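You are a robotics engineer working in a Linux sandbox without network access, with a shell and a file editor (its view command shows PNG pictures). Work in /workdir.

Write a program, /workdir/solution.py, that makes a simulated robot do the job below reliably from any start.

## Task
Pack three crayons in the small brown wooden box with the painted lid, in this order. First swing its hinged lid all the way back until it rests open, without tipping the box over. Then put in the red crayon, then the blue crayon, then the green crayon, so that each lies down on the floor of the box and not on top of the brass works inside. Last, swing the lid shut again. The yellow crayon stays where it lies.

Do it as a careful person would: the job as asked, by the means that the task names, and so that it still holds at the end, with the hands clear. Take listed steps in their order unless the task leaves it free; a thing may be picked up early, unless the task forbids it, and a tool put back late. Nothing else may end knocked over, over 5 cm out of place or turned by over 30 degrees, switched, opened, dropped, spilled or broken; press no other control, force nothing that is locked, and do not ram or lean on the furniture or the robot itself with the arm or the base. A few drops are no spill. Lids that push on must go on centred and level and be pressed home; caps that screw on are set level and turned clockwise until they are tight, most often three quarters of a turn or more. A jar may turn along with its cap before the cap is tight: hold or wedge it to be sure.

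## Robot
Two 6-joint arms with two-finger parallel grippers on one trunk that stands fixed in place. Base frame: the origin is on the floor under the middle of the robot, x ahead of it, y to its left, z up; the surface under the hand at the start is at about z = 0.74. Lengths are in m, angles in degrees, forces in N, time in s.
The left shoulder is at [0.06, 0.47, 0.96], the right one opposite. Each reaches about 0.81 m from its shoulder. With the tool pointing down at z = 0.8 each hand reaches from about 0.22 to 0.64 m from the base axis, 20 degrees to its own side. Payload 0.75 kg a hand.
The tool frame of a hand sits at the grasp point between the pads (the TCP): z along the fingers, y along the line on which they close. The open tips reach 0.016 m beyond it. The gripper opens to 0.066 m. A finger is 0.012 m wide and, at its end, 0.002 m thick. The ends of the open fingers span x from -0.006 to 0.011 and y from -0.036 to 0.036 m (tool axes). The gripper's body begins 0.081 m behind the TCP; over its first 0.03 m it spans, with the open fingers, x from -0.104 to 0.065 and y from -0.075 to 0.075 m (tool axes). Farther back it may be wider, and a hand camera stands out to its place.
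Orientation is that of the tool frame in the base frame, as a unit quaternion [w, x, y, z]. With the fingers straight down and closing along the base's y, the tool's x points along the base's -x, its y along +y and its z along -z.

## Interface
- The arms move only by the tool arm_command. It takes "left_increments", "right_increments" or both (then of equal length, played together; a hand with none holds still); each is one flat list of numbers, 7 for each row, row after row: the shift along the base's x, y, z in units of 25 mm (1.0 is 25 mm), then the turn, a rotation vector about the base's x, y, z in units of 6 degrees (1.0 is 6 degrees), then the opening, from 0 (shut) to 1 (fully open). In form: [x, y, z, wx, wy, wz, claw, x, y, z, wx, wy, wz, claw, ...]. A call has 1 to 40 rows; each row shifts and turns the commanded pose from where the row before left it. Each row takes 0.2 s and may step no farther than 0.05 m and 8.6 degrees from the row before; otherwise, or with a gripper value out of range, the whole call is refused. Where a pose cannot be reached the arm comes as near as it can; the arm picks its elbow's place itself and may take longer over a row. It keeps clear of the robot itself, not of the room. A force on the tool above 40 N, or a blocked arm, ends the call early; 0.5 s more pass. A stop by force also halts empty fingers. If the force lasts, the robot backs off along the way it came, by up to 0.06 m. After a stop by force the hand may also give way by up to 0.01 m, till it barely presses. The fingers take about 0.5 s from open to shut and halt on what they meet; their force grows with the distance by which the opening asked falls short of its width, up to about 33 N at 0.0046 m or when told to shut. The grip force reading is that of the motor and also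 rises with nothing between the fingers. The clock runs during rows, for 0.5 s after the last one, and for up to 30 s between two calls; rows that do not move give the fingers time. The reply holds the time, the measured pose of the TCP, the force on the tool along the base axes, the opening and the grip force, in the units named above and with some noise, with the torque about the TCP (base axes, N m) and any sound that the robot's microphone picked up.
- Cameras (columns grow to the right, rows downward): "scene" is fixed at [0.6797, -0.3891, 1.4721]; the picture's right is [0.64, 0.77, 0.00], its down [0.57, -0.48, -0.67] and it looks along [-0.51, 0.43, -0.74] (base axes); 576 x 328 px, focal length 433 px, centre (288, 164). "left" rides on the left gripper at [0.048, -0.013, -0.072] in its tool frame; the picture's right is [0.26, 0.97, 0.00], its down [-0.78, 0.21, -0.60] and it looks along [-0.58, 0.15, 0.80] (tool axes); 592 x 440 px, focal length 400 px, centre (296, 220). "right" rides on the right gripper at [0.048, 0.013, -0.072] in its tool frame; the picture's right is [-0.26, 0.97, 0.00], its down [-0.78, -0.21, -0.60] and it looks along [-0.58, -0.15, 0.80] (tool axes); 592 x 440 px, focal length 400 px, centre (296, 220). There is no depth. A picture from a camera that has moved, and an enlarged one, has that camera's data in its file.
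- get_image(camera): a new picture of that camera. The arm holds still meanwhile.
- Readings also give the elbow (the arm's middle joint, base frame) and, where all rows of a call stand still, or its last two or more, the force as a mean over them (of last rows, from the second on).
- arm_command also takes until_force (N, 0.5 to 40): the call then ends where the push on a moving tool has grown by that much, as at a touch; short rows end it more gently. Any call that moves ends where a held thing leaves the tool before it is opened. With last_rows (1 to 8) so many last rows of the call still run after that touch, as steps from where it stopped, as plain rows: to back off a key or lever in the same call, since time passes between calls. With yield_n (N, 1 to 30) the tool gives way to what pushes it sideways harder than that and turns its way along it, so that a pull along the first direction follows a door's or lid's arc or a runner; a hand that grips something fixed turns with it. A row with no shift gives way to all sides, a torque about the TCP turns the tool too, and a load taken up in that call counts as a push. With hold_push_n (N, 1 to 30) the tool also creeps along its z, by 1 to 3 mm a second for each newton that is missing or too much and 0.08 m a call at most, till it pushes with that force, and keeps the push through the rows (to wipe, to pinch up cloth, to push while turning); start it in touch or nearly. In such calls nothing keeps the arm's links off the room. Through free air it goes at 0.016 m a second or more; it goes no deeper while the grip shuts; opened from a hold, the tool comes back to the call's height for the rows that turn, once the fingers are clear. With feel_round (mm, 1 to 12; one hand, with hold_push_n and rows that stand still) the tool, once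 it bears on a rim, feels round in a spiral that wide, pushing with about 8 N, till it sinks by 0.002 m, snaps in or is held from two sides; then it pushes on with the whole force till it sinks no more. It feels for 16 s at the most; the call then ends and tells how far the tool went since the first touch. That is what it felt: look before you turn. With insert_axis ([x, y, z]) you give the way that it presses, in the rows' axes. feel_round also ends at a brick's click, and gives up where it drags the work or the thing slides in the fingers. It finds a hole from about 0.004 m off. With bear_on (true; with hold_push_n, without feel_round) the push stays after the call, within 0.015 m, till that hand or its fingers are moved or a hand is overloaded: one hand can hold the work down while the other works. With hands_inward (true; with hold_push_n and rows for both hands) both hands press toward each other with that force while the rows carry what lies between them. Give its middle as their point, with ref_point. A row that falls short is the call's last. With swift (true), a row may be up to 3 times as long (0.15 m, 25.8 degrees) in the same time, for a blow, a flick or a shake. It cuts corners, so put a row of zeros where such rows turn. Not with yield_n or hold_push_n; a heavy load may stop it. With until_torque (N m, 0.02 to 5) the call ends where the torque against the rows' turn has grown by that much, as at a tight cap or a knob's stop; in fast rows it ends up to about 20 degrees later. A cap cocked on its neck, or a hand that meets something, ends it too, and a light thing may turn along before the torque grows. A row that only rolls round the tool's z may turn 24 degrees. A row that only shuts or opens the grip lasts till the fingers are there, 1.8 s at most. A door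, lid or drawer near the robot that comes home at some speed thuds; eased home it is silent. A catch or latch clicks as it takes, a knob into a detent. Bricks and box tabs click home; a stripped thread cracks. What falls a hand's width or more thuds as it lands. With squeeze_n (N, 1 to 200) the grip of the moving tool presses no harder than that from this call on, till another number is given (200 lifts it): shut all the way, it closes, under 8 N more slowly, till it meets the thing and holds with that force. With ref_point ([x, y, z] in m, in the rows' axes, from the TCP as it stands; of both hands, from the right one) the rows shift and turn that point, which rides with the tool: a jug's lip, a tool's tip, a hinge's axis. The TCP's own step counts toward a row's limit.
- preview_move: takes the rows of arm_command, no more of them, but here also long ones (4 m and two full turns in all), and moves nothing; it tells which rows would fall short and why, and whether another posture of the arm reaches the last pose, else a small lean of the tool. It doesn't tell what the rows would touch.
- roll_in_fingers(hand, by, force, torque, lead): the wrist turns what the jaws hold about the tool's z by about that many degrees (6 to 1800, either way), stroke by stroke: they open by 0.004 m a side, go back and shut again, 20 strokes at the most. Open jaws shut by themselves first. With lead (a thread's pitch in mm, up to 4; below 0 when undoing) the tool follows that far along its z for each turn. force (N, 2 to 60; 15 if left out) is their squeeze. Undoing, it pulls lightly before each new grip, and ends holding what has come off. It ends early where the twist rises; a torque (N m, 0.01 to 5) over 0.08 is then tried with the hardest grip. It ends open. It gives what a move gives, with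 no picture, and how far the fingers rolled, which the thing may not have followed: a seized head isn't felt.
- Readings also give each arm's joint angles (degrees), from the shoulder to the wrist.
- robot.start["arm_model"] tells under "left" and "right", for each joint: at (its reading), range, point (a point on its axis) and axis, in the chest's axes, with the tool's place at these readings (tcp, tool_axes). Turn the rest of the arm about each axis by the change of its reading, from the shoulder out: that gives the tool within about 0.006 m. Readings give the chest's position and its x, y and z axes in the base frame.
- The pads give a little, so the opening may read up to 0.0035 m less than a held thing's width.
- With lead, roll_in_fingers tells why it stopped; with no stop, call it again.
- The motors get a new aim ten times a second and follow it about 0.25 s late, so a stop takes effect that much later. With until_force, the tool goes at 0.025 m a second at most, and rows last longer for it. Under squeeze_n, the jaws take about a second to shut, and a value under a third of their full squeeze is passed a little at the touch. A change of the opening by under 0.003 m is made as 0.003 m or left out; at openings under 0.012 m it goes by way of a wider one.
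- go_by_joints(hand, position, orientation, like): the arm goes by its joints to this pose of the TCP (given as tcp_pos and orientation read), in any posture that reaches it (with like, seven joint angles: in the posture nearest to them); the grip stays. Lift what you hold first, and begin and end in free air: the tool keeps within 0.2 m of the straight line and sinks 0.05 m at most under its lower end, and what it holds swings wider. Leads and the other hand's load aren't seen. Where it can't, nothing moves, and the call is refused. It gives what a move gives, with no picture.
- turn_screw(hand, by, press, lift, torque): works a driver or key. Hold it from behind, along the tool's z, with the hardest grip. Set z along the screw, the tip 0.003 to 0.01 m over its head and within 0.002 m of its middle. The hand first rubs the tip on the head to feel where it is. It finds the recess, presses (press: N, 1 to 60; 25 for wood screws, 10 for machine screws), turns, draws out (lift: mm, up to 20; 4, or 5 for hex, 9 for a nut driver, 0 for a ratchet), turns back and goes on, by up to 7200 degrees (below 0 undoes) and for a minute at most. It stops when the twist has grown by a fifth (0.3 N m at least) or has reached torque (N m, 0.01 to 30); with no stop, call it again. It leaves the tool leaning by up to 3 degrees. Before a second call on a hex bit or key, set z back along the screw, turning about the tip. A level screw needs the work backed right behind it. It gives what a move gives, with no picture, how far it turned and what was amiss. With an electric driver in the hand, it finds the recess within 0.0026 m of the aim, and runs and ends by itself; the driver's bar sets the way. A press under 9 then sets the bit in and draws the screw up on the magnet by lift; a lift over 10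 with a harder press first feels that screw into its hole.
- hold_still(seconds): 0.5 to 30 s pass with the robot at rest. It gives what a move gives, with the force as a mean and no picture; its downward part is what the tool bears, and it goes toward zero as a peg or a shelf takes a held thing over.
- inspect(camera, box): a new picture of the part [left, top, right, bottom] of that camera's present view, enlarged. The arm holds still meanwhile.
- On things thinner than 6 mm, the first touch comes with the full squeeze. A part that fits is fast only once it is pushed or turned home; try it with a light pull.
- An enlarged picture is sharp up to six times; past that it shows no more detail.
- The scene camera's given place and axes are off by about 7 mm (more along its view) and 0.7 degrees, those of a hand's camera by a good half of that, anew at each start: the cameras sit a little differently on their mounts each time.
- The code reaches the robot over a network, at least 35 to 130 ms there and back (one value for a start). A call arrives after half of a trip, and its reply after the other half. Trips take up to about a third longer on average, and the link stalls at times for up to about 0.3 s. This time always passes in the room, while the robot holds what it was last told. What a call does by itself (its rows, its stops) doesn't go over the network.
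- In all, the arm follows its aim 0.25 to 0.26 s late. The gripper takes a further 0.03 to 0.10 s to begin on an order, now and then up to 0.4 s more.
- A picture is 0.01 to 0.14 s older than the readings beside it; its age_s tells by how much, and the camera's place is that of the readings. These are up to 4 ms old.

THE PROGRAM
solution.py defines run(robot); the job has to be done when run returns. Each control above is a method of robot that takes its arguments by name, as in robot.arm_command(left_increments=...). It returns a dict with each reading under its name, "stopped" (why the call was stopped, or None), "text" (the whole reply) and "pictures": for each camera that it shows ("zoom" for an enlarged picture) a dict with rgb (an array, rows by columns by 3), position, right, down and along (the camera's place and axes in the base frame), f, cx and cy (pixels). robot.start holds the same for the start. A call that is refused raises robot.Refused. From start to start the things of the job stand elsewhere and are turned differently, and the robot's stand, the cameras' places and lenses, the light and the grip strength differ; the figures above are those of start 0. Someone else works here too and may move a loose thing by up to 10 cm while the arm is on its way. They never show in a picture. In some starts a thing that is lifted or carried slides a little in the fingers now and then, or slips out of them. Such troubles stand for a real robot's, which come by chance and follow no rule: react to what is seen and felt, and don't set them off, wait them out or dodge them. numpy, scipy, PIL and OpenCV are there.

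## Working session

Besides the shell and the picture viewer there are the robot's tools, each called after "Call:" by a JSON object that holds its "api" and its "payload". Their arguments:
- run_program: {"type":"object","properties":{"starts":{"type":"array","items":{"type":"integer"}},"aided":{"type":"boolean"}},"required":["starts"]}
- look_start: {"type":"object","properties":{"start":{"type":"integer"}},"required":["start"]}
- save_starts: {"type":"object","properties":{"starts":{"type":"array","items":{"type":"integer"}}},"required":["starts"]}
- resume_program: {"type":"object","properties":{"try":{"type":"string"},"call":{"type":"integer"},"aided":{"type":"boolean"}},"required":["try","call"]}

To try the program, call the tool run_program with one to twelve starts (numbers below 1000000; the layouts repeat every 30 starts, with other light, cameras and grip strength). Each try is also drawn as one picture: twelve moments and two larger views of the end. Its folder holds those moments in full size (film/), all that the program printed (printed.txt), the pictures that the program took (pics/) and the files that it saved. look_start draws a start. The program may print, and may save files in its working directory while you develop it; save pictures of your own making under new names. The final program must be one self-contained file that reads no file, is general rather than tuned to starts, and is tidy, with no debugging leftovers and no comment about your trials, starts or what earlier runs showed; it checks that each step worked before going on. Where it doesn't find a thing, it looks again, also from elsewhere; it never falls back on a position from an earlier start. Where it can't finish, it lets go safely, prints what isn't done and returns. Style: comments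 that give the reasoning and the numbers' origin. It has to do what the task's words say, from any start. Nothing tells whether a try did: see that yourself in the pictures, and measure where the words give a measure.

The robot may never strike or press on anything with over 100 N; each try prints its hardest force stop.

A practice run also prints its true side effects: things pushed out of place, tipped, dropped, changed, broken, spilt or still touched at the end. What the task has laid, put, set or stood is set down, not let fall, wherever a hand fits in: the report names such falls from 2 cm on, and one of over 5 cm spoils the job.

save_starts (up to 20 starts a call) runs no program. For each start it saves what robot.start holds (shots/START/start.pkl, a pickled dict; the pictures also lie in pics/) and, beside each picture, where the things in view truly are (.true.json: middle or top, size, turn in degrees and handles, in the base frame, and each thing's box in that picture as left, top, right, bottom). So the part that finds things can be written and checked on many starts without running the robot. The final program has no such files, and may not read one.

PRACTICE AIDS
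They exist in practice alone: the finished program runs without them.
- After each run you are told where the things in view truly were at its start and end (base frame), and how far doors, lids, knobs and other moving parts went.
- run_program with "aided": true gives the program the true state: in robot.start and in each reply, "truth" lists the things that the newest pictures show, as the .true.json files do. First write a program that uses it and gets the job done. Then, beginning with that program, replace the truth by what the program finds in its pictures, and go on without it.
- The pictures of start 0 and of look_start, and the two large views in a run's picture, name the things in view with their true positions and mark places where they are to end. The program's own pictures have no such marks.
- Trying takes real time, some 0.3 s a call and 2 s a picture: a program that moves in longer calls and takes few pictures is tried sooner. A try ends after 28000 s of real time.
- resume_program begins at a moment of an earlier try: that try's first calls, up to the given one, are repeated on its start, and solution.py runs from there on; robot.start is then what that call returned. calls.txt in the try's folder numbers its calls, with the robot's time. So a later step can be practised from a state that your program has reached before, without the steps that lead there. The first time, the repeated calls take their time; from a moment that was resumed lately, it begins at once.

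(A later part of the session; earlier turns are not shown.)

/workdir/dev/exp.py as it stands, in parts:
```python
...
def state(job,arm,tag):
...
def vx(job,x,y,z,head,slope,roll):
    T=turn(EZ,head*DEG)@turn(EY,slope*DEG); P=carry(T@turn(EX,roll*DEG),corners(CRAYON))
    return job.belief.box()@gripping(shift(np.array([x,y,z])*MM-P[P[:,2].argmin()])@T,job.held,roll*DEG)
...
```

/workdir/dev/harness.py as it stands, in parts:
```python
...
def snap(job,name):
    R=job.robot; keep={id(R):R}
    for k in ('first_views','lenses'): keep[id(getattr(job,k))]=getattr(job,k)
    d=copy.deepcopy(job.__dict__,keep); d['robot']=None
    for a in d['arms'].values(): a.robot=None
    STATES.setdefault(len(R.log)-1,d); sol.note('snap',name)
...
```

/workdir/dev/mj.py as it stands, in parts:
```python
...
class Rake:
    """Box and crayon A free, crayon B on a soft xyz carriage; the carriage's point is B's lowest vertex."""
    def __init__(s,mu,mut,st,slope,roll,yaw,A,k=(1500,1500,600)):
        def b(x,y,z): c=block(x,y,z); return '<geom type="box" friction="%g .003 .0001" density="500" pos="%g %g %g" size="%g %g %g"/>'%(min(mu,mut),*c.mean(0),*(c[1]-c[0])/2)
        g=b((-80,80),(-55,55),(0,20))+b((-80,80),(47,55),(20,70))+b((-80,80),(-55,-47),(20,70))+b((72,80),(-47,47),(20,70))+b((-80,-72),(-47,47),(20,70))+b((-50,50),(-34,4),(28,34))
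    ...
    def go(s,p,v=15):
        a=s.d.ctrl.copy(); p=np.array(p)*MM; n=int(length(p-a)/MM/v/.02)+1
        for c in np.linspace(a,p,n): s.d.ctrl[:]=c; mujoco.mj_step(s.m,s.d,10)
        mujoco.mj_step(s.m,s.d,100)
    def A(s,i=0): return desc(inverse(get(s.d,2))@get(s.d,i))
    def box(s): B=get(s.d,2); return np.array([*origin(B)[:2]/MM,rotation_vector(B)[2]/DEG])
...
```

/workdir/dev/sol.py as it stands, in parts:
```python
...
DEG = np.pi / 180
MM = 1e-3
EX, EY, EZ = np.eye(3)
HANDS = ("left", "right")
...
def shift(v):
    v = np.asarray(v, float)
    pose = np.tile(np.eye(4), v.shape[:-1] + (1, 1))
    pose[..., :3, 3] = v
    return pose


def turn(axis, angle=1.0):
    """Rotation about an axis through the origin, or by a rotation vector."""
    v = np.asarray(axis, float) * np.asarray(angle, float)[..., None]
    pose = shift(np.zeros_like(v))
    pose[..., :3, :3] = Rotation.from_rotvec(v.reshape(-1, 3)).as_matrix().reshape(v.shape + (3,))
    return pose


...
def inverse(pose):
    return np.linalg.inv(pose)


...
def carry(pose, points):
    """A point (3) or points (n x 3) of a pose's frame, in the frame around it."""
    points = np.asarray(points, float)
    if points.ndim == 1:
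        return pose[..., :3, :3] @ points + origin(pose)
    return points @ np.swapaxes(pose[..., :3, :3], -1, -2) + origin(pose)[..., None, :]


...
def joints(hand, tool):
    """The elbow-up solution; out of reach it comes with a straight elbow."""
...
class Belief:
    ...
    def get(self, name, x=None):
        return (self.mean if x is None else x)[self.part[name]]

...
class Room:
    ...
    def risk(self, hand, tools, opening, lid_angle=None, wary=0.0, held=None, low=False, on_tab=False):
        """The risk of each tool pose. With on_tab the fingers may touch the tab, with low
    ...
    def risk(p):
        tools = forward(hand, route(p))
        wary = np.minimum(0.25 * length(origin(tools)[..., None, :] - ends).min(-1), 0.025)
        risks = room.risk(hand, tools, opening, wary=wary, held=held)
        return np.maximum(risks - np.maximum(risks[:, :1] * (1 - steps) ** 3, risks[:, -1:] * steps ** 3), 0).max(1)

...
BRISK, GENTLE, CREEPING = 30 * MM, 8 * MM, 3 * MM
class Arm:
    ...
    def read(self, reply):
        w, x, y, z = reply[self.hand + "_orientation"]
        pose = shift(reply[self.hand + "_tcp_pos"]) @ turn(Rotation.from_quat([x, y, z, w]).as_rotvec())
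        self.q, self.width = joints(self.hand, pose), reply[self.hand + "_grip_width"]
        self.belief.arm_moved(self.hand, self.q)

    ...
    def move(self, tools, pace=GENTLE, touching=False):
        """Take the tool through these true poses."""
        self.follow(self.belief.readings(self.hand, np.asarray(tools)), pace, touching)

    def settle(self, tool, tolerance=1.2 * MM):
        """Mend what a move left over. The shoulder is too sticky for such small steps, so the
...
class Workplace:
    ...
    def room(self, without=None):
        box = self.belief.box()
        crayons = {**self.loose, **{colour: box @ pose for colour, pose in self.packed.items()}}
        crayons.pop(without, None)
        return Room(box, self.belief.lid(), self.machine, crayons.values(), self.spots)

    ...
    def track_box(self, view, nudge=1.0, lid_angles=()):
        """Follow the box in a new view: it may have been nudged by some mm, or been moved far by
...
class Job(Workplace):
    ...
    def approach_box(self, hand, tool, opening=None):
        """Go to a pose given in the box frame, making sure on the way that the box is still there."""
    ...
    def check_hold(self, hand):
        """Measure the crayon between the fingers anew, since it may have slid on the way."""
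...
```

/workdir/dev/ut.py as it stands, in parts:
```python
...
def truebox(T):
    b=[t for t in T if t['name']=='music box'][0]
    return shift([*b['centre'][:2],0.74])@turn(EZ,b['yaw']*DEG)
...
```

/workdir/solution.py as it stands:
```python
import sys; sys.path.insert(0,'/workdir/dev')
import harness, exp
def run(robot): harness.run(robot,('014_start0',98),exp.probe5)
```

Call:
{"api": "resume_program", "payload": {"try": "014_start0", "call": 98, "aided": true}}

```text
start 0: the program ran to its end; ended at 331 s after 30 calls; force stops 0; side effects: wax crayon n2 is still touched; picture: runs/017_start0/film.png
truly, at the start (base frame, m): music box lid middle [0.454, 0.03, 0.816], turned to -0.0 degrees (shut 0.0, open 100.0); wax crayon middle [0.328, -0.197, 0.745], turned 22.0 degrees; music box middle [0.455, 0.031, 0.775], turned -37.0 degrees; wax crayon middle [0.321, 0.222, 0.745], turned 128.0 degrees; wax crayon middle [0.278, 0.091, 0.745], turned -180.0 degrees; sewing run button middle [0.505, -0.21, 0.93], slid to -0.0 (shut 0.0, open 0.003); presser foot middle [0.571, -0.164, 0.858], slid to 0.0003 (shut 0.0, open 0.016); music box crank middle [0.542, -0.013, 0.769], turned to -0.0 degrees (shut 0.0, open 360.0); wax crayon middle [0.33, 0.32, 0.745], turned 90.0 degrees; wool ball middle [0.483, 0.324, 0.764], turned 91.0 degrees; sewing machine middle [0.552, -0.315, 0.876], turned -90.0 degrees; wool ball middle [0.482, 0.418, 0.767], turned 90.0 degrees
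truly, at the end (base frame, m): music box lid middle [0.502, 0.089, 0.866], turned to 100.0 degrees (shut 0.0, open 100.0); wax crayon middle [0.489, 0.061, 0.765], turned -128.0 degrees; music box middle [0.458, 0.033, 0.775], turned -38.0 degrees; wax crayon middle [0.501, 0.044, 0.809], turned 68.0 degrees; wax crayon middle [0.278, 0.091, 0.745], turned -180.0 degrees; music box barrel middle [0.469, 0.047, 0.778], turned to 0.0 degrees (shut 0.0, open 360.0); music box crank middle [0.545, -0.012, 0.769], turned to 0.0 degrees (shut 0.0, open 360.0); stitch dial middle [0.485, -0.465, 0.9], turned to 0.0 degrees (shut 0.0, open 180.0); bobbin winder middle [0.56, -0.44, 1.014], slid to 0.0 (shut 0.0, open 0.02); wool ball middle [0.483, 0.324, 0.764], turned 91.0 degrees; sewing hand wheel middle [0.56, -0.534, 0.945], turned to 0.0 degrees (shut 0.0, open 360.0); wool winder middle [0.63, 0.345, 0.765], turned -90.0 degrees; sewing machine middle [0.552, -0.315, 0.876], turned -90.0 degrees; wax crayon middle [0.33, 0.32, 0.745], turned 90.0 degrees; sewing machine switch middle [0.456, -0.465, 0.77], turned to -10.0 degrees (shut -10.0, open 10.0); cotton reel middle [0.39, -0.6, 0.762], turned 90.0 degrees
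truly, parts that move: music box lid turns from 0 (shut) to 100 (open) degrees: -0 at the start, -0 to 100 on the way, 100 at the end; sewing run button slides from 0 (shut) to 3 (open) mm: -0 at the start, -0 to -0 on the way, -0 at the end; presser foot slides from 0 (shut) to 16 (open) mm: 0.3 at the start, 0.3 to 0.3 on the way, 0.3 at the end; music box crank turns from 0 (shut) to 360 (open) degrees: -0 at the start, -0 to -0 on the way, 0 at the end; music box barrel turns from 0 (shut) to 360 (open) degrees: 0 at the start, 0 to 0 on the way, 0 at the end; stitch dial turns from 0 (shut) to 180 (open) degrees: 0 at the start, 0 to 0 on the way, 0 at the end; bobbin winder slides from 0 (shut) to 20 (open) mm: 0 at the start, 0 to 0 on the way, 0 at the end; wool winder crank turns from 0 (shut) to 360 (open) degrees: 0 at the start, 0 to 0 on the way, 0 at the end
hover box [0.458, 0.036, 0.775] -40.0 0   [-3.5 41.5 25] yaw 0 tilt 0 z [20 31]   [-21 35.9 75] yaw -161 tilt 44 z [47 103]   believed tip [-59.1 36.2 52.7]
on box [0.458, 0.036, 0.775] -40.0 0   [-4.1 42.2 25] yaw 0 tilt 0 z [20 31]   [-22 40.3 56] yaw -161 tilt 44 z [28 84]   believed tip [-60.7 40.4 34.4]
raked box [0.458, 0.034, 0.775] -39.0 0   [0.8 41.9 25] yaw 0 tilt 1 z [20 31]   [-8.2 37.1 58] yaw -164 tilt 43 z [30 85]   believed tip [-45.8 35.8 35.2]
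on box [0.458, 0.035, 0.775] -39.0 0   [2.3 41.7 25] yaw 0 tilt 0 z [20 31]   [-8.7 39.3 58] yaw -163 tilt 43 z [31 86]   believed tip [-46.6 38.8 36.3]
raked box [0.458, 0.033, 0.775] -38.0 0   [4.4 41.5 25] yaw 0 tilt 1 z [20 31]   [3.1 36.7 58] yaw -165 tilt 43 z [31 86]   believed tip [-35.2 34.4 36]
on box [0.458, 0.033, 0.775] -38.0 0   [4.4 41.5 25] yaw 0 tilt 1 z [20 31]   [2 39.6 58] yaw -163 tilt 43 z [31 86]   believed tip [-36 38.2 35.7]
raked box [0.457, 0.032, 0.775] -38.0 0   [5.8 41.3 25] yaw 0 tilt 1 z [20 31]   [13.1 36.9 58] yaw -165 tilt 42 z [31 84]   believed tip [-24.3 34.2 34.9]
wedged box [0.458, 0.033, 0.775] -38.0 0   [7.2 41.1 25] yaw 0 tilt 0 z [20 31]   [28.9 37.8 58] yaw -163 tilt 42 z [31 85]   believed tip [-9.2 36.7 35.5]
up box [0.458, 0.033, 0.775] -38.0 0   [7.2 41.1 25] yaw 0 tilt 0 z [20 31]   [27.1 35.1 69] yaw -164 tilt 42 z [42 96]   believed tip [-10.3 33.2 46.7]
calls 129 cpu 3
```

```bash
cd /workdir/dev; python - <<'E'
s=open('mj.py').read()
s=s.replace("%(min(mu,mut),","%(mut,")
open('mj.py','w').write(s)
E
cat > t_m3.py <<'E'
from mj import *
np.set_printoptions(precision=1)
for slope,roll in ((45,25),(45,40),(55,25),(55,40),(65,25)):
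 for y0,yaw in ((41.8,0),(38.5,-4)):
  for mu,mut,st in ((.4,.4,.005),(.4,1,.005),(1,1,.005)):
    S=Rake(mu,mut,st,slope,roll,1,shift(np.array([8,y0,25.25])*MM)@turn(EZ,yaw*DEG)); wall=47-10*np.cos(roll*DEG); bar=28.5+10.5*np.sin(roll*DEG)
    o=f'{slope} {roll} {y0} {mu} {mut}:'; x=53+8/np.tan(slope*DEG)-2; z=22; S.go([x+6,wall,z])
    for ax in (7,7,7):
        S.go([x+3,wall+1.5,z]); S.go([x,wall+1,z]); x-=ax; S.go([x,bar-1.5,z]); S.go([x+3,bar,z]); o+=f' {S.A()[[0,1,2]]}'
    S.go([x,bar,36],40)
    for dx in (18,):
        x-=dx; S.go([x,wall+2,36],40); S.go([x,wall+2,26]); S.go([x,bar-2,26]); S.go([x,bar,36],40); o+=f' w{S.A()[[0,1,2,5]]}'
    print(o,S.box())
E
time OMP_NUM_THREADS=1 python t_m3.py
cat >> exp.py <<'E'
def probe6(job):
    h='left'; arm=job.arms[h]; O=(179,55,-30); wall,bar=38.3,33.8
    job.approach_box(h,inverse(job.belief.box())@vx(job,-40,28,85,*O))
    job.track_box(job.check_hold(h),.3)
    arm.move(vx(job,-56,35,55,*O)); arm.settle(vx(job,-60,36,45,*O)); job.track_box(job.check_hold(h),.3); state(job,arm,'hover')
    z=23; arm.move(vx(job,-62,wall,z,*O),CREEPING,True); state(job,arm,'down')
    x=-52
    for ax in (7,7,7):
        arm.move([vx(job,x+3,wall+2,z,*O),vx(job,x,wall+1.5,z,*O)],2*MM,True); state(job,arm,'on'); x0=x; x+=ax
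        arm.move([vx(job,x,bar-2,z,*O)],2*MM,True); state(job,arm,'raked'); arm.move(vx(job,x-4,bar,z,*O),2*MM,True)
    arm.move(vx(job,x,bar,40,*O),CREEPING,True)
    x+=18
    arm.move([vx(job,x,wall+2,38,*O),vx(job,x,wall+2,25,*O),vx(job,x,bar-2,25,*O)],2*MM,True); state(job,arm,'wedged'); arm.move(vx(job,x,bar,40,*O),CREEPING,True); state(job,arm,'up'); harness.snap(job,'up')
E
sed -i 's/\[vx(job,x+3,wall+2,z/[vx(job,x-4,wall+2,z/' exp.py
sed -i "s/exp.probe5/exp.probe6/" ../solution.py
cat > t_x.py <<'E'
from ut import *
import exp
S=pickle.load(open('/workdir/runs/014_start0/states.pkl','rb'))
job=Job.__new__(Job); job.__dict__.update(S[98]); h='left'
for a in ((-40,28,85),(-60,38,23),(-15,38,23)):
    T=exp.vx(job,*a,179,55,-30); print(a,job.room().risk(h,T,0.01),joints(h,T)/DEG)
E
OMP_NUM_THREADS=1 python t_x.py
```

```text
45 25 41.8 0.4 0.4: [45.2 41.2 42. ] [37.8 40.1 42. ] [30.1 37.5 42. ] w[30.1 37.1 41.9 -0. ] [-0.1 -0.5  0. ]
45 25 41.8 0.4 1: [47.7 40.5 42. ] [40.8 40.8 42. ] [34.2 41.  42. ] w[34.1 41.1 41.8 -0. ] [-0.4  0.4  0.3]
45 25 41.8 1 1: [47.5 40.5 41.5] [39.9 40.  41.3] [33.1 37.8 41.6] w[33.1 37.1 41.5 -0. ] [-0.7  0.4  0.4]
45 25 38.5 0.4 0.4: [43.3 33.5 41.4] [36.6 31.7 41.1] [34.7 30.8 31. ] w[34.7 30.9 30.9 -0. ] [-3.3 -4.4 -0.6]
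45 25 38.5 0.4 1: [46.3 33.1 38.6] [39.2 31.4 37.4] [37.7 30.6 33. ] w[37.4 30.9 31.6 -0. ] [-2.  -1.3  0.6]
45 25 38.5 1 1: [46.7 31.3 37.3] [39.7 30.8 37.2] [38.7 30.4 36. ] w[38.5 30.4 31.   0. ] [-2.7 -2.2  1. ]
45 40 41.8 0.4 0.4: [42.8 39.6 42. ] [36.2 37.6 42. ] [29.6 35.6 41.7] w[29.6 35.2 41.6 -0. ] [ 0.2 -0.6  0.1]
45 40 41.8 0.4 1: [46.7 40.  41.7] [38.9 37.6 39.8] [32.4 35.4 37.1] w[32.4 35.  37.  -0. ] [-0.4  0.4  0.3]
45 40 41.8 1 1: [47.4 40.5 41.7] [39.8 40.1 41.4] [33.1 37.6 40.8] w[33.  36.9 40.6 -0. ] [-0.5  0.4  0.3]
45 40 38.5 0.4 0.4: [42.7 33.9 41.1] [39.6 30.9 32.5] [38.2 30.8 30.9] w[38.2 30.8 30.9 -0. ] [-4.  -3.   0.3]
45 40 38.5 0.4 1: [46.6 33.6 40.7] [42.5 30.3 33.6] [40.7 30.3 31.1] w[40.7 30.5 30.8 -0.3] [-2.3 -0.   0.9]
45 40 38.5 1 1: [46.9 31.9 37.1] [39.4 31.2 38. ] [37.8 30.4 31.1] w[37.7 30.4 30.9 -0.1] [-2.1 -1.1  1. ]
55 25 41.8 0.4 0.4: [45.9 42.  42. ] [39.2 42.  42. ] [32.6 42.  42. ] w[32.5 41.9 41.9 -0. ] [-0.8 -0.7  0.1]
55 25 41.8 0.4 1: [46.1 40.1 41.9] [38.8 38.2 41.6] [31.9 35.7 39.7] w[31.8 35.2 39.6 -0. ] [-0.4  0.4  0.3]
55 25 41.8 1 1: [46.9 39.9 41.5] [39.3 37.3 42. ] [32.7 33.9 40.3] w[32.5 31.6 38.7 13.1] [-0.5  0.4  0.3]
55 25 38.5 0.4 0.4: [43.8 34.3 41.9] [37.1 33.2 42. ] [30.2 32.3 42. ] w[30.2 31.8 41.7 -0. ] [-0.9 -0.6  0.2]
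55 25 38.5 0.4 1: [45.6 33.5 39.2] [38.5 31.8 37.4] [36.8 30.7 33.2] w[36.5 31.5 32.2 -0. ] [-1.9 -0.2  1.1]
55 25 38.5 1 1: [46.2 31.1 36.8] [44.9 30.4 33.9] [43.5 30.3 31.9] w[43.3 30.4 30.8  0. ] [-5.  -2.3  2.1]
55 40 41.8 0.4 0.4: [44.5 41.6 42. ] [37.2 40.9 42. ] [29.8 39.6 42. ] w[29.9 39.3 41.9 -0. ] [-0.3 -0.5  0.2]
55 40 41.8 0.4 1: [45.8 39.8 41.4] [38.7 37.3 39.1] [32.1 35.4 37.1] w[32.  35.1 36.9 -0. ] [-0.4  0.4  0.3]
55 40 41.8 1 1: [47.  40.2 41.9] [39.3 38.  41.2] [32.7 34.4 38.9] w[32.6 33.3 38.7 -0. ] [-0.7  0.3  0.4]
55 40 38.5 0.4 0.4: [43.  34.6 41.5] [36.3 33.7 41.6] [33.1 30.9 31.7] w[33.2 30.9 30.9 -0. ] [-1.9 -2.8  0. ]
55 40 38.5 0.4 1: [45.4 33.8 40.9] [41.8 30.4 34.5] [39.7 30.3 31.1] w[39.7 30.5 30.8 -0.3] [-2.4 -0.2  1.4]
55 40 38.5 1 1: [46.5 31.9 36.8] [44.1 30.4 31. ] [42.5 30.4 31. ] w[42.4 30.4 30.8 -0. ] [-3.5 -1.2  2.6]
65 25 41.8 0.4 0.4: [46.4 42.  42. ] [39.6 42.  42. ] [33. 42. 42.] w[33.  41.6 41.8 -0. ] [-1.4 -0.7  0.3]
65 25 41.8 0.4 1: [46.5 40.6 41.8] [38.4 38.3 42. ] [31.5 36.  41.4] w[31.5 35.6 41.2 -0. ] [-0.4  0.4  0.3]
65 25 41.8 1 1: [46.4 39.4 41.7] [39.3 35.7 41.4] [32.2 31.5 38.9] w[32.  30.5 31.1 -0.3] [-0.8 -0.2  0.3]
65 25 38.5 0.4 0.4: [44.5 34.6 42. ] [37.7 33.7 42. ] [31.  32.9 42. ] w[30.9 32.4 41.7 -0. ] [-1.4 -0.6  0.3]
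65 25 38.5 0.4 1: [45.3 33.8 40.8] [38.1 32.5 39.8] [36.2 30.8 31.7] w[35.9 31.  31.7 -0. ] [-2.3 -0.1  0.9]
65 25 38.5 1 1: [45.9 31.1 37.3] [44.5 30.4 34.8] [43.  30.4 31.2] w[42.7 30.9 31.6 -0. ] [-5.2 -1.   2.4]
(-40, 28, 85) 0.0003764287194179723 [-59.7556  34.0954  91.0706  76.5041  45.6395  90.6066]
(-60, 38, 23) 0.7021714849295493 [-59.4369  38.5611  97.8241  87.9459  43.8682  74.8403]
(-15, 38, 23) 0.9362580386026994 [-57.615   44.4655  85.3569  82.1672  43.1055  84.5127]
real	0m7.006s
user	0m6.771s
sys	0m0.077s
```

```bash
cd /workdir/dev; python - <<'E'
s=open('exp.py').read()
s=s[:s.index('def probe6')]+'''def probe6(job):
    h='left'; arm=job.arms[h]; O=(179,45,-45); wall,bar=39.9,35.9
    job.approach_box(h,inverse(job.belief.box())@vx(job,-40,28,85,*O))
    job.track_box(job.check_hold(h),.3)
    arm.move(vx(job,-56,35,55,*O)); arm.settle(vx(job,-60,36,45,*O)); job.track_box(job.check_hold(h),.3); state(job,arm,'hover')
    z=22; arm.move(vx(job,-62,wall,z,*O),CREEPING,True); state(job,arm,'down')
    x=-54
    for ax in (6,6,6,6,6,6):
        arm.move([vx(job,x-4,wall+2,z,*O),vx(job,x,wall+1.5,z,*O),vx(job,x+ax,bar-2,z,*O)],2*MM,True); x+=ax
        state(job,arm,'raked'); arm.move(vx(job,x-4,bar,z,*O),2*MM,True)
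    arm.move(vx(job,x,bar,40,*O),CREEPING,True)
    x+=18
    arm.move([vx(job,x,wall+2,38,*O),vx(job,x,wall+2,25,*O),vx(job,x,bar-2,25,*O)],2*MM,True); state(job,arm,'wedged'); arm.move(vx(job,x,bar,40,*O),CREEPING,True); state(job,arm,'up'); harness.snap(job,'up')
'''
open('exp.py','w').write(s)
E
sed -i 's/179,55,-30/179,45,-45/' t_x.py; OMP_NUM_THREADS=1 python t_x.py
```

```text
(-40, 28, 85) 0.005092669832570861 [-62.4104  46.8274  68.2437  63.3145  67.8648 109.8642]
(-60, 38, 23) 0.5686777187336673 [-62.2507  49.4705  76.6823  67.9848  63.1544  98.8328]
(-15, 38, 23) 9.844235917685458 [-60.4386  57.3821  60.1869  64.8291  65.1829 108.2581]
```

Call:
{"api": "resume_program", "payload": {"try": "014_start0", "call": 98, "aided": true}}

```text
start 0: the program ran to its end; ended at 345 s after 36 calls; force stops 0; side effects: wax crayon n2 is still touched; picture: runs/018_start0/film.png
truly, at the start (base frame, m): music box lid middle [0.454, 0.03, 0.816], turned to -0.0 degrees (shut 0.0, open 100.0); wax crayon middle [0.328, -0.197, 0.745], turned 22.0 degrees; music box middle [0.455, 0.031, 0.775], turned -37.0 degrees; wax crayon middle [0.321, 0.222, 0.745], turned 128.0 degrees; wax crayon middle [0.278, 0.091, 0.745], turned -180.0 degrees; sewing run button middle [0.505, -0.21, 0.93], slid to -0.0 (shut 0.0, open 0.003); presser foot middle [0.571, -0.164, 0.858], slid to 0.0003 (shut 0.0, open 0.016); music box crank middle [0.542, -0.013, 0.769], turned to -0.0 degrees (shut 0.0, open 360.0); wax crayon middle [0.33, 0.32, 0.745], turned 90.0 degrees; wool ball middle [0.483, 0.324, 0.764], turned 91.0 degrees; sewing machine middle [0.552, -0.315, 0.876], turned -90.0 degrees; wool ball middle [0.482, 0.418, 0.767], turned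 90.0 degrees
truly, at the end (base frame, m): music box lid middle [0.507, 0.085, 0.866], turned to 100.0 degrees (shut 0.0, open 100.0); wax crayon middle [0.508, 0.045, 0.765], turned -129.0 degrees; music box middle [0.462, 0.03, 0.775], turned -40.0 degrees; wax crayon middle [0.5, 0.047, 0.815], turned 84.0 degrees; wax crayon middle [0.278, 0.091, 0.745], turned -180.0 degrees; music box barrel middle [0.473, 0.044, 0.778], turned to -0.0 degrees (shut 0.0, open 360.0); music box crank middle [0.547, -0.017, 0.769], turned to -0.0 degrees (shut 0.0, open 360.0); stitch dial middle [0.485, -0.465, 0.9], turned to 0.0 degrees (shut 0.0, open 180.0); bobbin winder middle [0.56, -0.44, 1.014], slid to 0.0 (shut 0.0, open 0.02); wool ball middle [0.483, 0.324, 0.764], turned 91.0 degrees; sewing hand wheel middle [0.56, -0.534, 0.945], turned to 0.0 degrees (shut 0.0, open 360.0); wool winder middle [0.63, 0.345, 0.765], turned -90.0 degrees; wax crayon middle [0.33, 0.32, 0.745], turned 90.0 degrees; sewing machine middle [0.552, -0.315, 0.876], turned -90.0 degrees; sewing machine switch middle [0.456, -0.465, 0.77], turned to -10.0 degrees (shut -10.0, open 10.0); cotton reel middle [0.39, -0.6, 0.762], turned 90.0 degrees
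truly, parts that move: music box lid turns from 0 (shut) to 100 (open) degrees: -0 at the start, -0 to 100 on the way, 100 at the end; sewing run button slides from 0 (shut) to 3 (open) mm: -0 at the start, -0 to -0 on the way, -0 at the end; presser foot slides from 0 (shut) to 16 (open) mm: 0.3 at the start, 0.3 to 0.3 on the way, 0.3 at the end; music box crank turns from 0 (shut) to 360 (open) degrees: -0 at the start, -0 to -0 on the way, -0 at the end; music box barrel turns from 0 (shut) to 360 (open) degrees: 0 at the start, 0 to 0 on the way, -0 at the end; stitch dial turns from 0 (shut) to 180 (open) degrees: 0 at the start, 0 to 0 on the way, 0 at the end; bobbin winder slides from 0 (shut) to 20 (open) mm: 0 at the start, 0 to 0 on the way, 0 at the end; wool winder crank turns from 0 (shut) to 360 (open) degrees: 0 at the start, 0 to 0 on the way, 0 at the end
hover box [0.458, 0.036, 0.775] -40.0 0   [-3.5 41.5 25] yaw 0 tilt 0 z [20 31]   [-32.5 34.1 82] yaw -144 tilt 59 z [45 119]   believed tip [-64.1 35 49.8]
down box [0.458, 0.036, 0.775] -40.0 0   [-3.5 41.5 25] yaw 0 tilt 0 z [20 31]   [-34.2 39.2 60] yaw -145 tilt 59 z [23 96]   believed tip [-65.9 40.5 28.6]
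raked box [0.458, 0.034, 0.775] -39.0 0   [5.1 41.4 25] yaw 0 tilt 0 z [20 31]   [-22.3 38.6 58] yaw -146 tilt 59 z [22 94]   believed tip [-53.8 36.6 27.1]
raked box [0.458, 0.033, 0.775] -39.0 0   [10.1 41.6 25] yaw 0 tilt 0 z [20 31]   [-16.6 38 58] yaw -146 tilt 59 z [22 95]   believed tip [-47.8 36.3 27.5]
raked box [0.458, 0.034, 0.775] -39.0 0   [15.7 41 25] yaw 0 tilt 0 z [20 31]   [-10.9 38.8 58] yaw -146 tilt 59 z [22 95]   believed tip [-42.6 37 27.7]
raked box [0.458, 0.033, 0.775] -39.0 0   [22.9 41.7 25] yaw 1 tilt 0 z [20 31]   [-4.4 38.9 58] yaw -146 tilt 59 z [22 94]   believed tip [-35.7 36.8 27.1]
raked box [0.459, 0.033, 0.775] -39.0 0   [27.1 41.2 25] yaw 0 tilt 0 z [20 31]   [-0.2 38.4 58] yaw -146 tilt 58 z [22 94]   believed tip [-30.6 37.2 27]
raked box [0.462, 0.031, 0.775] -40.0 0   [27 40.9 25] yaw 1 tilt 0 z [20 31]   [-0.1 39.1 58] yaw -146 tilt 58 z [22 94]   believed tip [-25.8 37.4 26.4]
wedged box [0.462, 0.03, 0.775] -40.0 0   [26.4 41.7 25] yaw 1 tilt 0 z [20 31]   [21.1 38.6 67] yaw -146 tilt 59 z [31 104]   believed tip [-4.1 37 35.9]
up box [0.462, 0.03, 0.775] -40.0 0   [25.6 41.1 25] yaw 1 tilt 0 z [20 31]   [18.2 37.4 75] yaw -146 tilt 58 z [38 111]   believed tip [-6.7 35.3 43.5]
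calls 135 cpu 3
```

```bash
cd /workdir/dev; cat > t_x.py <<'E'
from ut import *
import glob
Y=[];W=[];seen=0; CW=[]
for f in sorted(glob.glob('/workdir/runs/01[3-8]*/log.pkl')):
    L=pickle.load(open(f,'rb')); S=set()
    for n,k,o in L:
        T=o.get('truth') or []
        b=[t for t in T if t['name']=='music box']; r=[t for t in T if t['name']=='music box barrel']
        if b and r:
            if not seen: print(r[0]); print(b[0]); print([t for t in T if 'cray' in t['name']][:1]); seen=1
            key=(tuple(b[0]['centre']),b[0]['yaw'],tuple(r[0]['centre']))
            if key not in S: S.add(key); Y.append(carry(inverse(truebox(T)),r[0]['centre'])/MM)
        if b:
            for t in T:
                if 'cray' in t['name'] and t['centre'][2]==.765:
                    key=(tuple(b[0]['centre']),b[0]['yaw'],tuple(t['centre']))
                    if key not in S: S.add(key); W.append(carry(inverse(truebox(T)),t['centre'])[1]/MM)
        for h in HANDS:
            if .005<o.get(h+'_grip_width',0)<.013: CW.append(o[h+'_grip_width'])
print(len(Y),np.mean(Y,0),np.std(Y,0)); print(np.round(W,1)); print(np.unique(CW,return_counts=True))
E
OMP_NUM_THREADS=1 python t_x.py
```

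```text
{'name': 'music box barrel', 'centre': [0.47, 0.049, 0.778], 'moves': 'turns', 'axis': [-0.76, 0.65, 0.0], 'pivot': [0.47, 0.049, 0.778], 'now': -0.0, 'shut_open': [0.0, 360.0]}
{'name': 'music box', 'centre': [0.459, 0.036, 0.775], 'size': [0.16, 0.11, 0.07], 'yaw': -40.0, 'tilt': 0, 'foot_top_z': [0.74, 0.81]}
[{'name': 'wax crayon', 'centre': [0.328, -0.197, 0.745], 'size': [0.01, 0.09, 0.011], 'yaw': 22.0, 'tilt': 0, 'foot_top_z': [0.74, 0.751]}]
77 [ 0.0956 18.0021 39.0649] [0.5118 0.4612 4.3495]
[ 40.5  39.9  41.5  42.2  41.7  42.   42.   41.5  42.4  41.4  42.2  41.4  42.4  41.8  42.4  41.6  43.   42.2  41.9  41.6  42.   41.1  42.4  42.6  41.2  42.   42.2  40.8  40.3  40.3  40.3  40.2  41.5  42.2  41.4 -41.8
  41.5  42.2  40.8  41.6  41.5  42.2  41.9  42.5  41.7  41.5  41.3  41.1  41.5  41.4  41.6  41.   41.7  41.2  40.9  40.5  41.7  41.1]
(array([0.008 , 0.0087, 0.0095, 0.0096, 0.011 , 0.0118, 0.0122, 0.0129]), array([ 1,  1, 24, 92,  1,  1,  1,  1]))
```

```bash
cd /workdir; ls; ls dev src; wc -l src/*; cat src/p1_geom.py
```

```text
dev
pics
runs
shots
solution.py
src
start0
tmp
dev:
__pycache__
ba0.py
build.sh
ed.py
exp.py
exp009.py
fing0.py
harness.py
lib0.py
mj.py
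mont.py
ov0.py
pics.py
replay.py
sol.py
t_col.py
t_col2.py
t_err.py
t_find.py
t_fr.py
t_fr2.py
t_fr3.py
t_fr4.py
t_grip.py
t_lay.py
t_m.py
t_m1.py
t_m2.py
t_m3.py
t_m4.py
t_mask.py
t_pack.py
t_plan.py
t_reg0.py
t_shape.py
t_x.py
t_z.py
tile.py
ut.py

src:
p1_geom.py
p2_edges.py
p3_find.py
p4_belief.py
p5_plan.py
p6_arm.py
p7_job.py
  234 src/p1_geom.py
  298 src/p2_edges.py
  162 src/p3_find.py
  132 src/p4_belief.py
  379 src/p5_plan.py
  111 src/p6_arm.py
  527 src/p7_job.py
 1843 total
import contextlib
import copy
import itertools

import cv2
import numpy as np
from scipy import ndimage
from scipy.spatial.transform import Rotation

DEG = np.pi / 180
MM = 1e-3
EX, EY, EZ = np.eye(3)
HANDS = ("left", "right")
def note(*a, **k): pass #DEV


# ---------------------------------------------------------------------------
# Poses (4 x 4 matrices; all of these also take stacks of them)
# ---------------------------------------------------------------------------

def unit(v):
    v = np.asarray(v, float)
    return v / (np.linalg.norm(v, axis=-1, keepdims=True) + 1e-12)


def length(v):
    return np.linalg.norm(v, axis=-1)


def shift(v):
    v = np.asarray(v, float)
    pose = np.tile(np.eye(4), v.shape[:-1] + (1, 1))
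    pose[..., :3, 3] = v
    return pose


def turn(axis, angle=1.0):
    """Rotation about an axis through the origin, or by a rotation vector."""
    v = np.asarray(axis, float) * np.asarray(angle, float)[..., None]
    pose = shift(np.zeros_like(v))
    pose[..., :3, :3] = Rotation.from_rotvec(v.reshape(-1, 3)).as_matrix().reshape(v.shape + (3,))
    return pose


def rotation_vector(pose):
    flat = Rotation.from_matrix(pose[..., :3, :3].reshape(-1, 3, 3)).as_rotvec()
    return flat.reshape(pose.shape[:-2] + (3,))


def inverse(pose):
    return np.linalg.inv(pose)


def origin(pose):
    return pose[..., :3, 3]


def carry(pose, points):
    """A point (3) or points (n x 3) of a pose's frame, in the frame around it."""
    points = np.asarray(points, float)
    if points.ndim == 1:
        return pose[..., :3, :3] @ points + origin(pose)
    return points @ np.swapaxes(pose[..., :3, :3], -1, -2) + origin(pose)[..., None, :]


def small_motion(six):
    return shift(six[:3]) @ turn(six[3:6])


# ---------------------------------------------------------------------------
# The arm
# ---------------------------------------------------------------------------

# Link lengths and joint ranges as in robot.start["arm_model"].
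SHOULDER = {"left": np.array([0.06, 0.47, 0.96]), "right": np.array([0.06, -0.47, 0.96])}
UPPER_ARM, FOREARM, WRIST_TO_TCP = 0.30586, 0.3, 0.19972
ELBOW_KINK = 11.226 * DEG
FULL_OPENING = 0.066
DOWN = turn(EY, np.pi)


def forward(hand, q):
    """Tool pose for waist, shoulder, elbow, forearm roll, wrist pitch and wrist roll."""
    q = np.moveaxis(np.asarray(q, float), -1, 0)
    upper = UPPER_ARM * np.array([np.sin(ELBOW_KINK), 0, np.cos(ELBOW_KINK)])
    return (shift(SHOULDER[hand]) @ turn(EZ, q[0]) @ turn(EY, q[1]) @ shift(upper)
            @ turn(EY, q[2]) @ shift(FOREARM * EZ) @ turn(EZ, q[3]) @ turn(EY, q[4])
            @ turn(EZ, q[5]) @ shift(WRIST_TO_TCP * EZ))


def joints(hand, tool):
    """The elbow-up solution; out of reach it comes with a straight elbow."""
    wrist = carry(tool, -WRIST_TO_TCP * EZ) - SHOULDER[hand]
    waist = np.arctan2(wrist[..., 1], wrist[..., 0])
    cosine = (length(wrist) ** 2 - UPPER_ARM ** 2 - FOREARM ** 2) / (2 * UPPER_ARM * FOREARM)
    bend = np.arccos(np.clip(cosine, -1, 1))
    upper = (np.arctan2(length(wrist[..., :2]), wrist[..., 2])
             - np.arctan2(FOREARM * np.sin(bend), UPPER_ARM + FOREARM * np.cos(bend)))
    m = turn(EY, -upper - bend) @ turn(EZ, -waist) @ tool
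    return np.stack([waist, upper - ELBOW_KINK, bend + ELBOW_KINK,
                     np.arctan2(m[..., 1, 2], m[..., 0, 2]),
                     np.arccos(np.clip(m[..., 2, 2], -1, 1)),
                     np.arctan2(m[..., 2, 1], -m[..., 2, 0])], axis=-1)


def tcp_slope(hand, q):
    """For each joint, how the TCP moves with it."""
    return (origin(forward(hand, q + 1e-5 * np.eye(6))) - origin(forward(hand, q))) / 1e-5


def nominal_mount(hand):
    """The hand camera in the tool frame, as the pictures' data give it."""
    side = 1 if hand == "left" else -1
    along = unit([-0.5768, 0.1530 * side, 0.8024])
    right = unit(np.cross(along, EZ))
    mount = shift([0.0484, -0.0128 * side, -0.0725])
    mount[:3, :3] = np.stack([right, np.cross(along, right), along], axis=1)
    return mount


# ---------------------------------------------------------------------------
# Shapes (sizes measured in calibrated pictures)
# ---------------------------------------------------------------------------

def block(x, y, z):
    """Low and high corner of a cuboid, from three ranges in mm."""
    return np.array([x, y, z], float).T * MM


def corners(cuboid):
    return np.array(list(itertools.product(*cuboid.T)))


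def grown(cuboid, by):
    return cuboid + np.array([[-by], [by]])


def lattice(cuboid, counts):
    return np.array(list(itertools.product(*map(np.linspace, *cuboid, counts))))


def distance_to(cuboid, points):
    """Signed distance of points from a cuboid."""
    d = np.maximum(cuboid[0] - points, points - cuboid[1])
    return length(np.maximum(d, 0)) + np.minimum(d.max(-1), 0)


# Box frame: origin on the table under the box's middle, x along the hinge
# towards the crank, y towards the hinge, z up. Lid and tab are given shut.
TABLE_Z = 0.74
BODY = block((-80, 80), (-55, 55), (0, 70))
HOLLOW = block((-72, 72), (-47, 47), (20, 70))
LID = block((-80.2, 80.2), (-55.2, 55.3), (70.5, 81))
TAB = block((-19.6, 19.6), (-68.2, -55), (74, 79.5))
COMB = block((-49.3, 49.3), (-34.2, -12), (31, 34))
BARREL_AXIS, BARREL_RADIUS, BARREL_HALF = np.array([0, 16.5, 39]) * MM, 11 * MM, 50 * MM
HINGE = np.array([0, 55.2, 69.8]) * MM
LID_OPEN = 100 * DEG
ROUNDING = {"body": 4 * MM, "lid": 4.2 * MM, "tab": 2.4 * MM}

# Crayon frame: origin in its middle, x towards the point.
CRAYON_HALF, CRAYON_RADIUS, CONE_START = 45 * MM, 5 * MM, 31 * MM
CRAYON = block((-45, 45), (-5, 5), (-5, 5))
BAND = np.array([-31.8, -17.8]) * MM

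# The sewing machine, from the table under its middle with y towards its blue head.
MACHINE_BED = block((-90, 90), (-200, 205), (0, 60))
MACHINE_HEAD = block((-45, 45), (73, 145), (135, 255))
MACHINE_FRAME = block((-55, 55), (-200, 145), (60, 265))
MACHINE_LEVER = block((5, 35), (120, 185), (110, 140))

# The robot's own deck (base frame), and a finger from its pad's plane outward (tool frame).
DECK = block((-250, 185), (-620, 620), (780, 835))
FINGER_END = np.array([(8, 0, 16), (-1.8, 0, 16), (8, 2, 16), (-1.8, 2, 16)]) * MM
FINGER_WAIST = np.array([(24, 5.5, -44), (-23, 5, -44), (20.2, 27.8, -44), (-18, 27.8, -44)]) * MM
FINGER_ROOT = np.array([(26, 8, -60), (-23, 8, -81), (26, 38, -62), (-18, 42, -81)]) * MM


def lid_pose(angle):
    return shift(HINGE) @ turn(-EX, angle) @ shift(-HINGE)


def on_table(place):
    """The pose for x, y and a turn about the vertical."""
    return shift(place * [1, 1, 0] + TABLE_Z * EZ) @ turn(EZ, place[..., 2])


def crayon_pose(place):
    """The pose for x, y, z, the heading of the point and how far it dips."""
    return shift(place[..., :3]) @ turn(EZ, place[..., 3]) @ turn(EY, place[..., 4])


def crayon_place(pose):
    x, y, z = pose[:3, 0]
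    return np.array([*origin(pose), np.arctan2(y, x), np.arctan2(-z, np.hypot(x, y))])


def along_crayon(millimetres):
    return np.outer(millimetres, MM * EX)


def both_fingers(points, opening):
    return [(points + opening / 2 * EY) * [1, side, 1] for side in (-1, 1)]


def gripper_spheres(hand):
    """Centres and radii that cover the gripper behind its fingers (tool frame)."""
    rail = [(x, y, -96, 16) for x in (-8, 20) for y in (-47, -24, 0, 24, 47)]
    rail += [(x, y, z, 2) for x in (-18, 30) for y in (-60, 60) for z in (-83, -110)]
    cameras = [(54, -14 if hand == "left" else 14, -81, 13), (-76, 0, -112, 31), (-42, 0, -125, 25)]
    wrist = [(0, 0, -135, 34), (0, 0, -168, 36), (-32, 0, -172, 30), (0, 0, -200, 38)]
    return np.array(rail + cameras + wrist) * MM


def elbow(hand, q):
    reach, rise = np.sin(q[..., 1] + ELBOW_KINK), np.cos(q[..., 1] + ELBOW_KINK)
    return SHOULDER[hand] + UPPER_ARM * np.stack(
        [reach * np.cos(q[..., 0]), reach * np.sin(q[..., 0]), rise], axis=-1)


def optimise(score, crowd, spread, rounds=6, bounds=(-np.inf, np.inf), keep=24, brood=16):
    """The best of a crowd of candidates that is bred on with ever smaller steps, and its score."""
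    rng = np.random.default_rng(len(crowd))
    values = score(crowd)
    for k in range(rounds):
        best = np.argsort(-values)[:keep]
        young = np.repeat(crowd[best], brood, axis=0)
        young = np.clip(young + rng.normal(size=young.shape) * spread * 0.65 ** k, *bounds)
        crowd, values = np.vstack([crowd[best], young]), np.hstack([values[best], score(young)])
    return crowd[values.argmax()], values.max()


def scatter(low, high, count):
    return np.random.default_rng(count).uniform(low, high, (count, len(low)))
```

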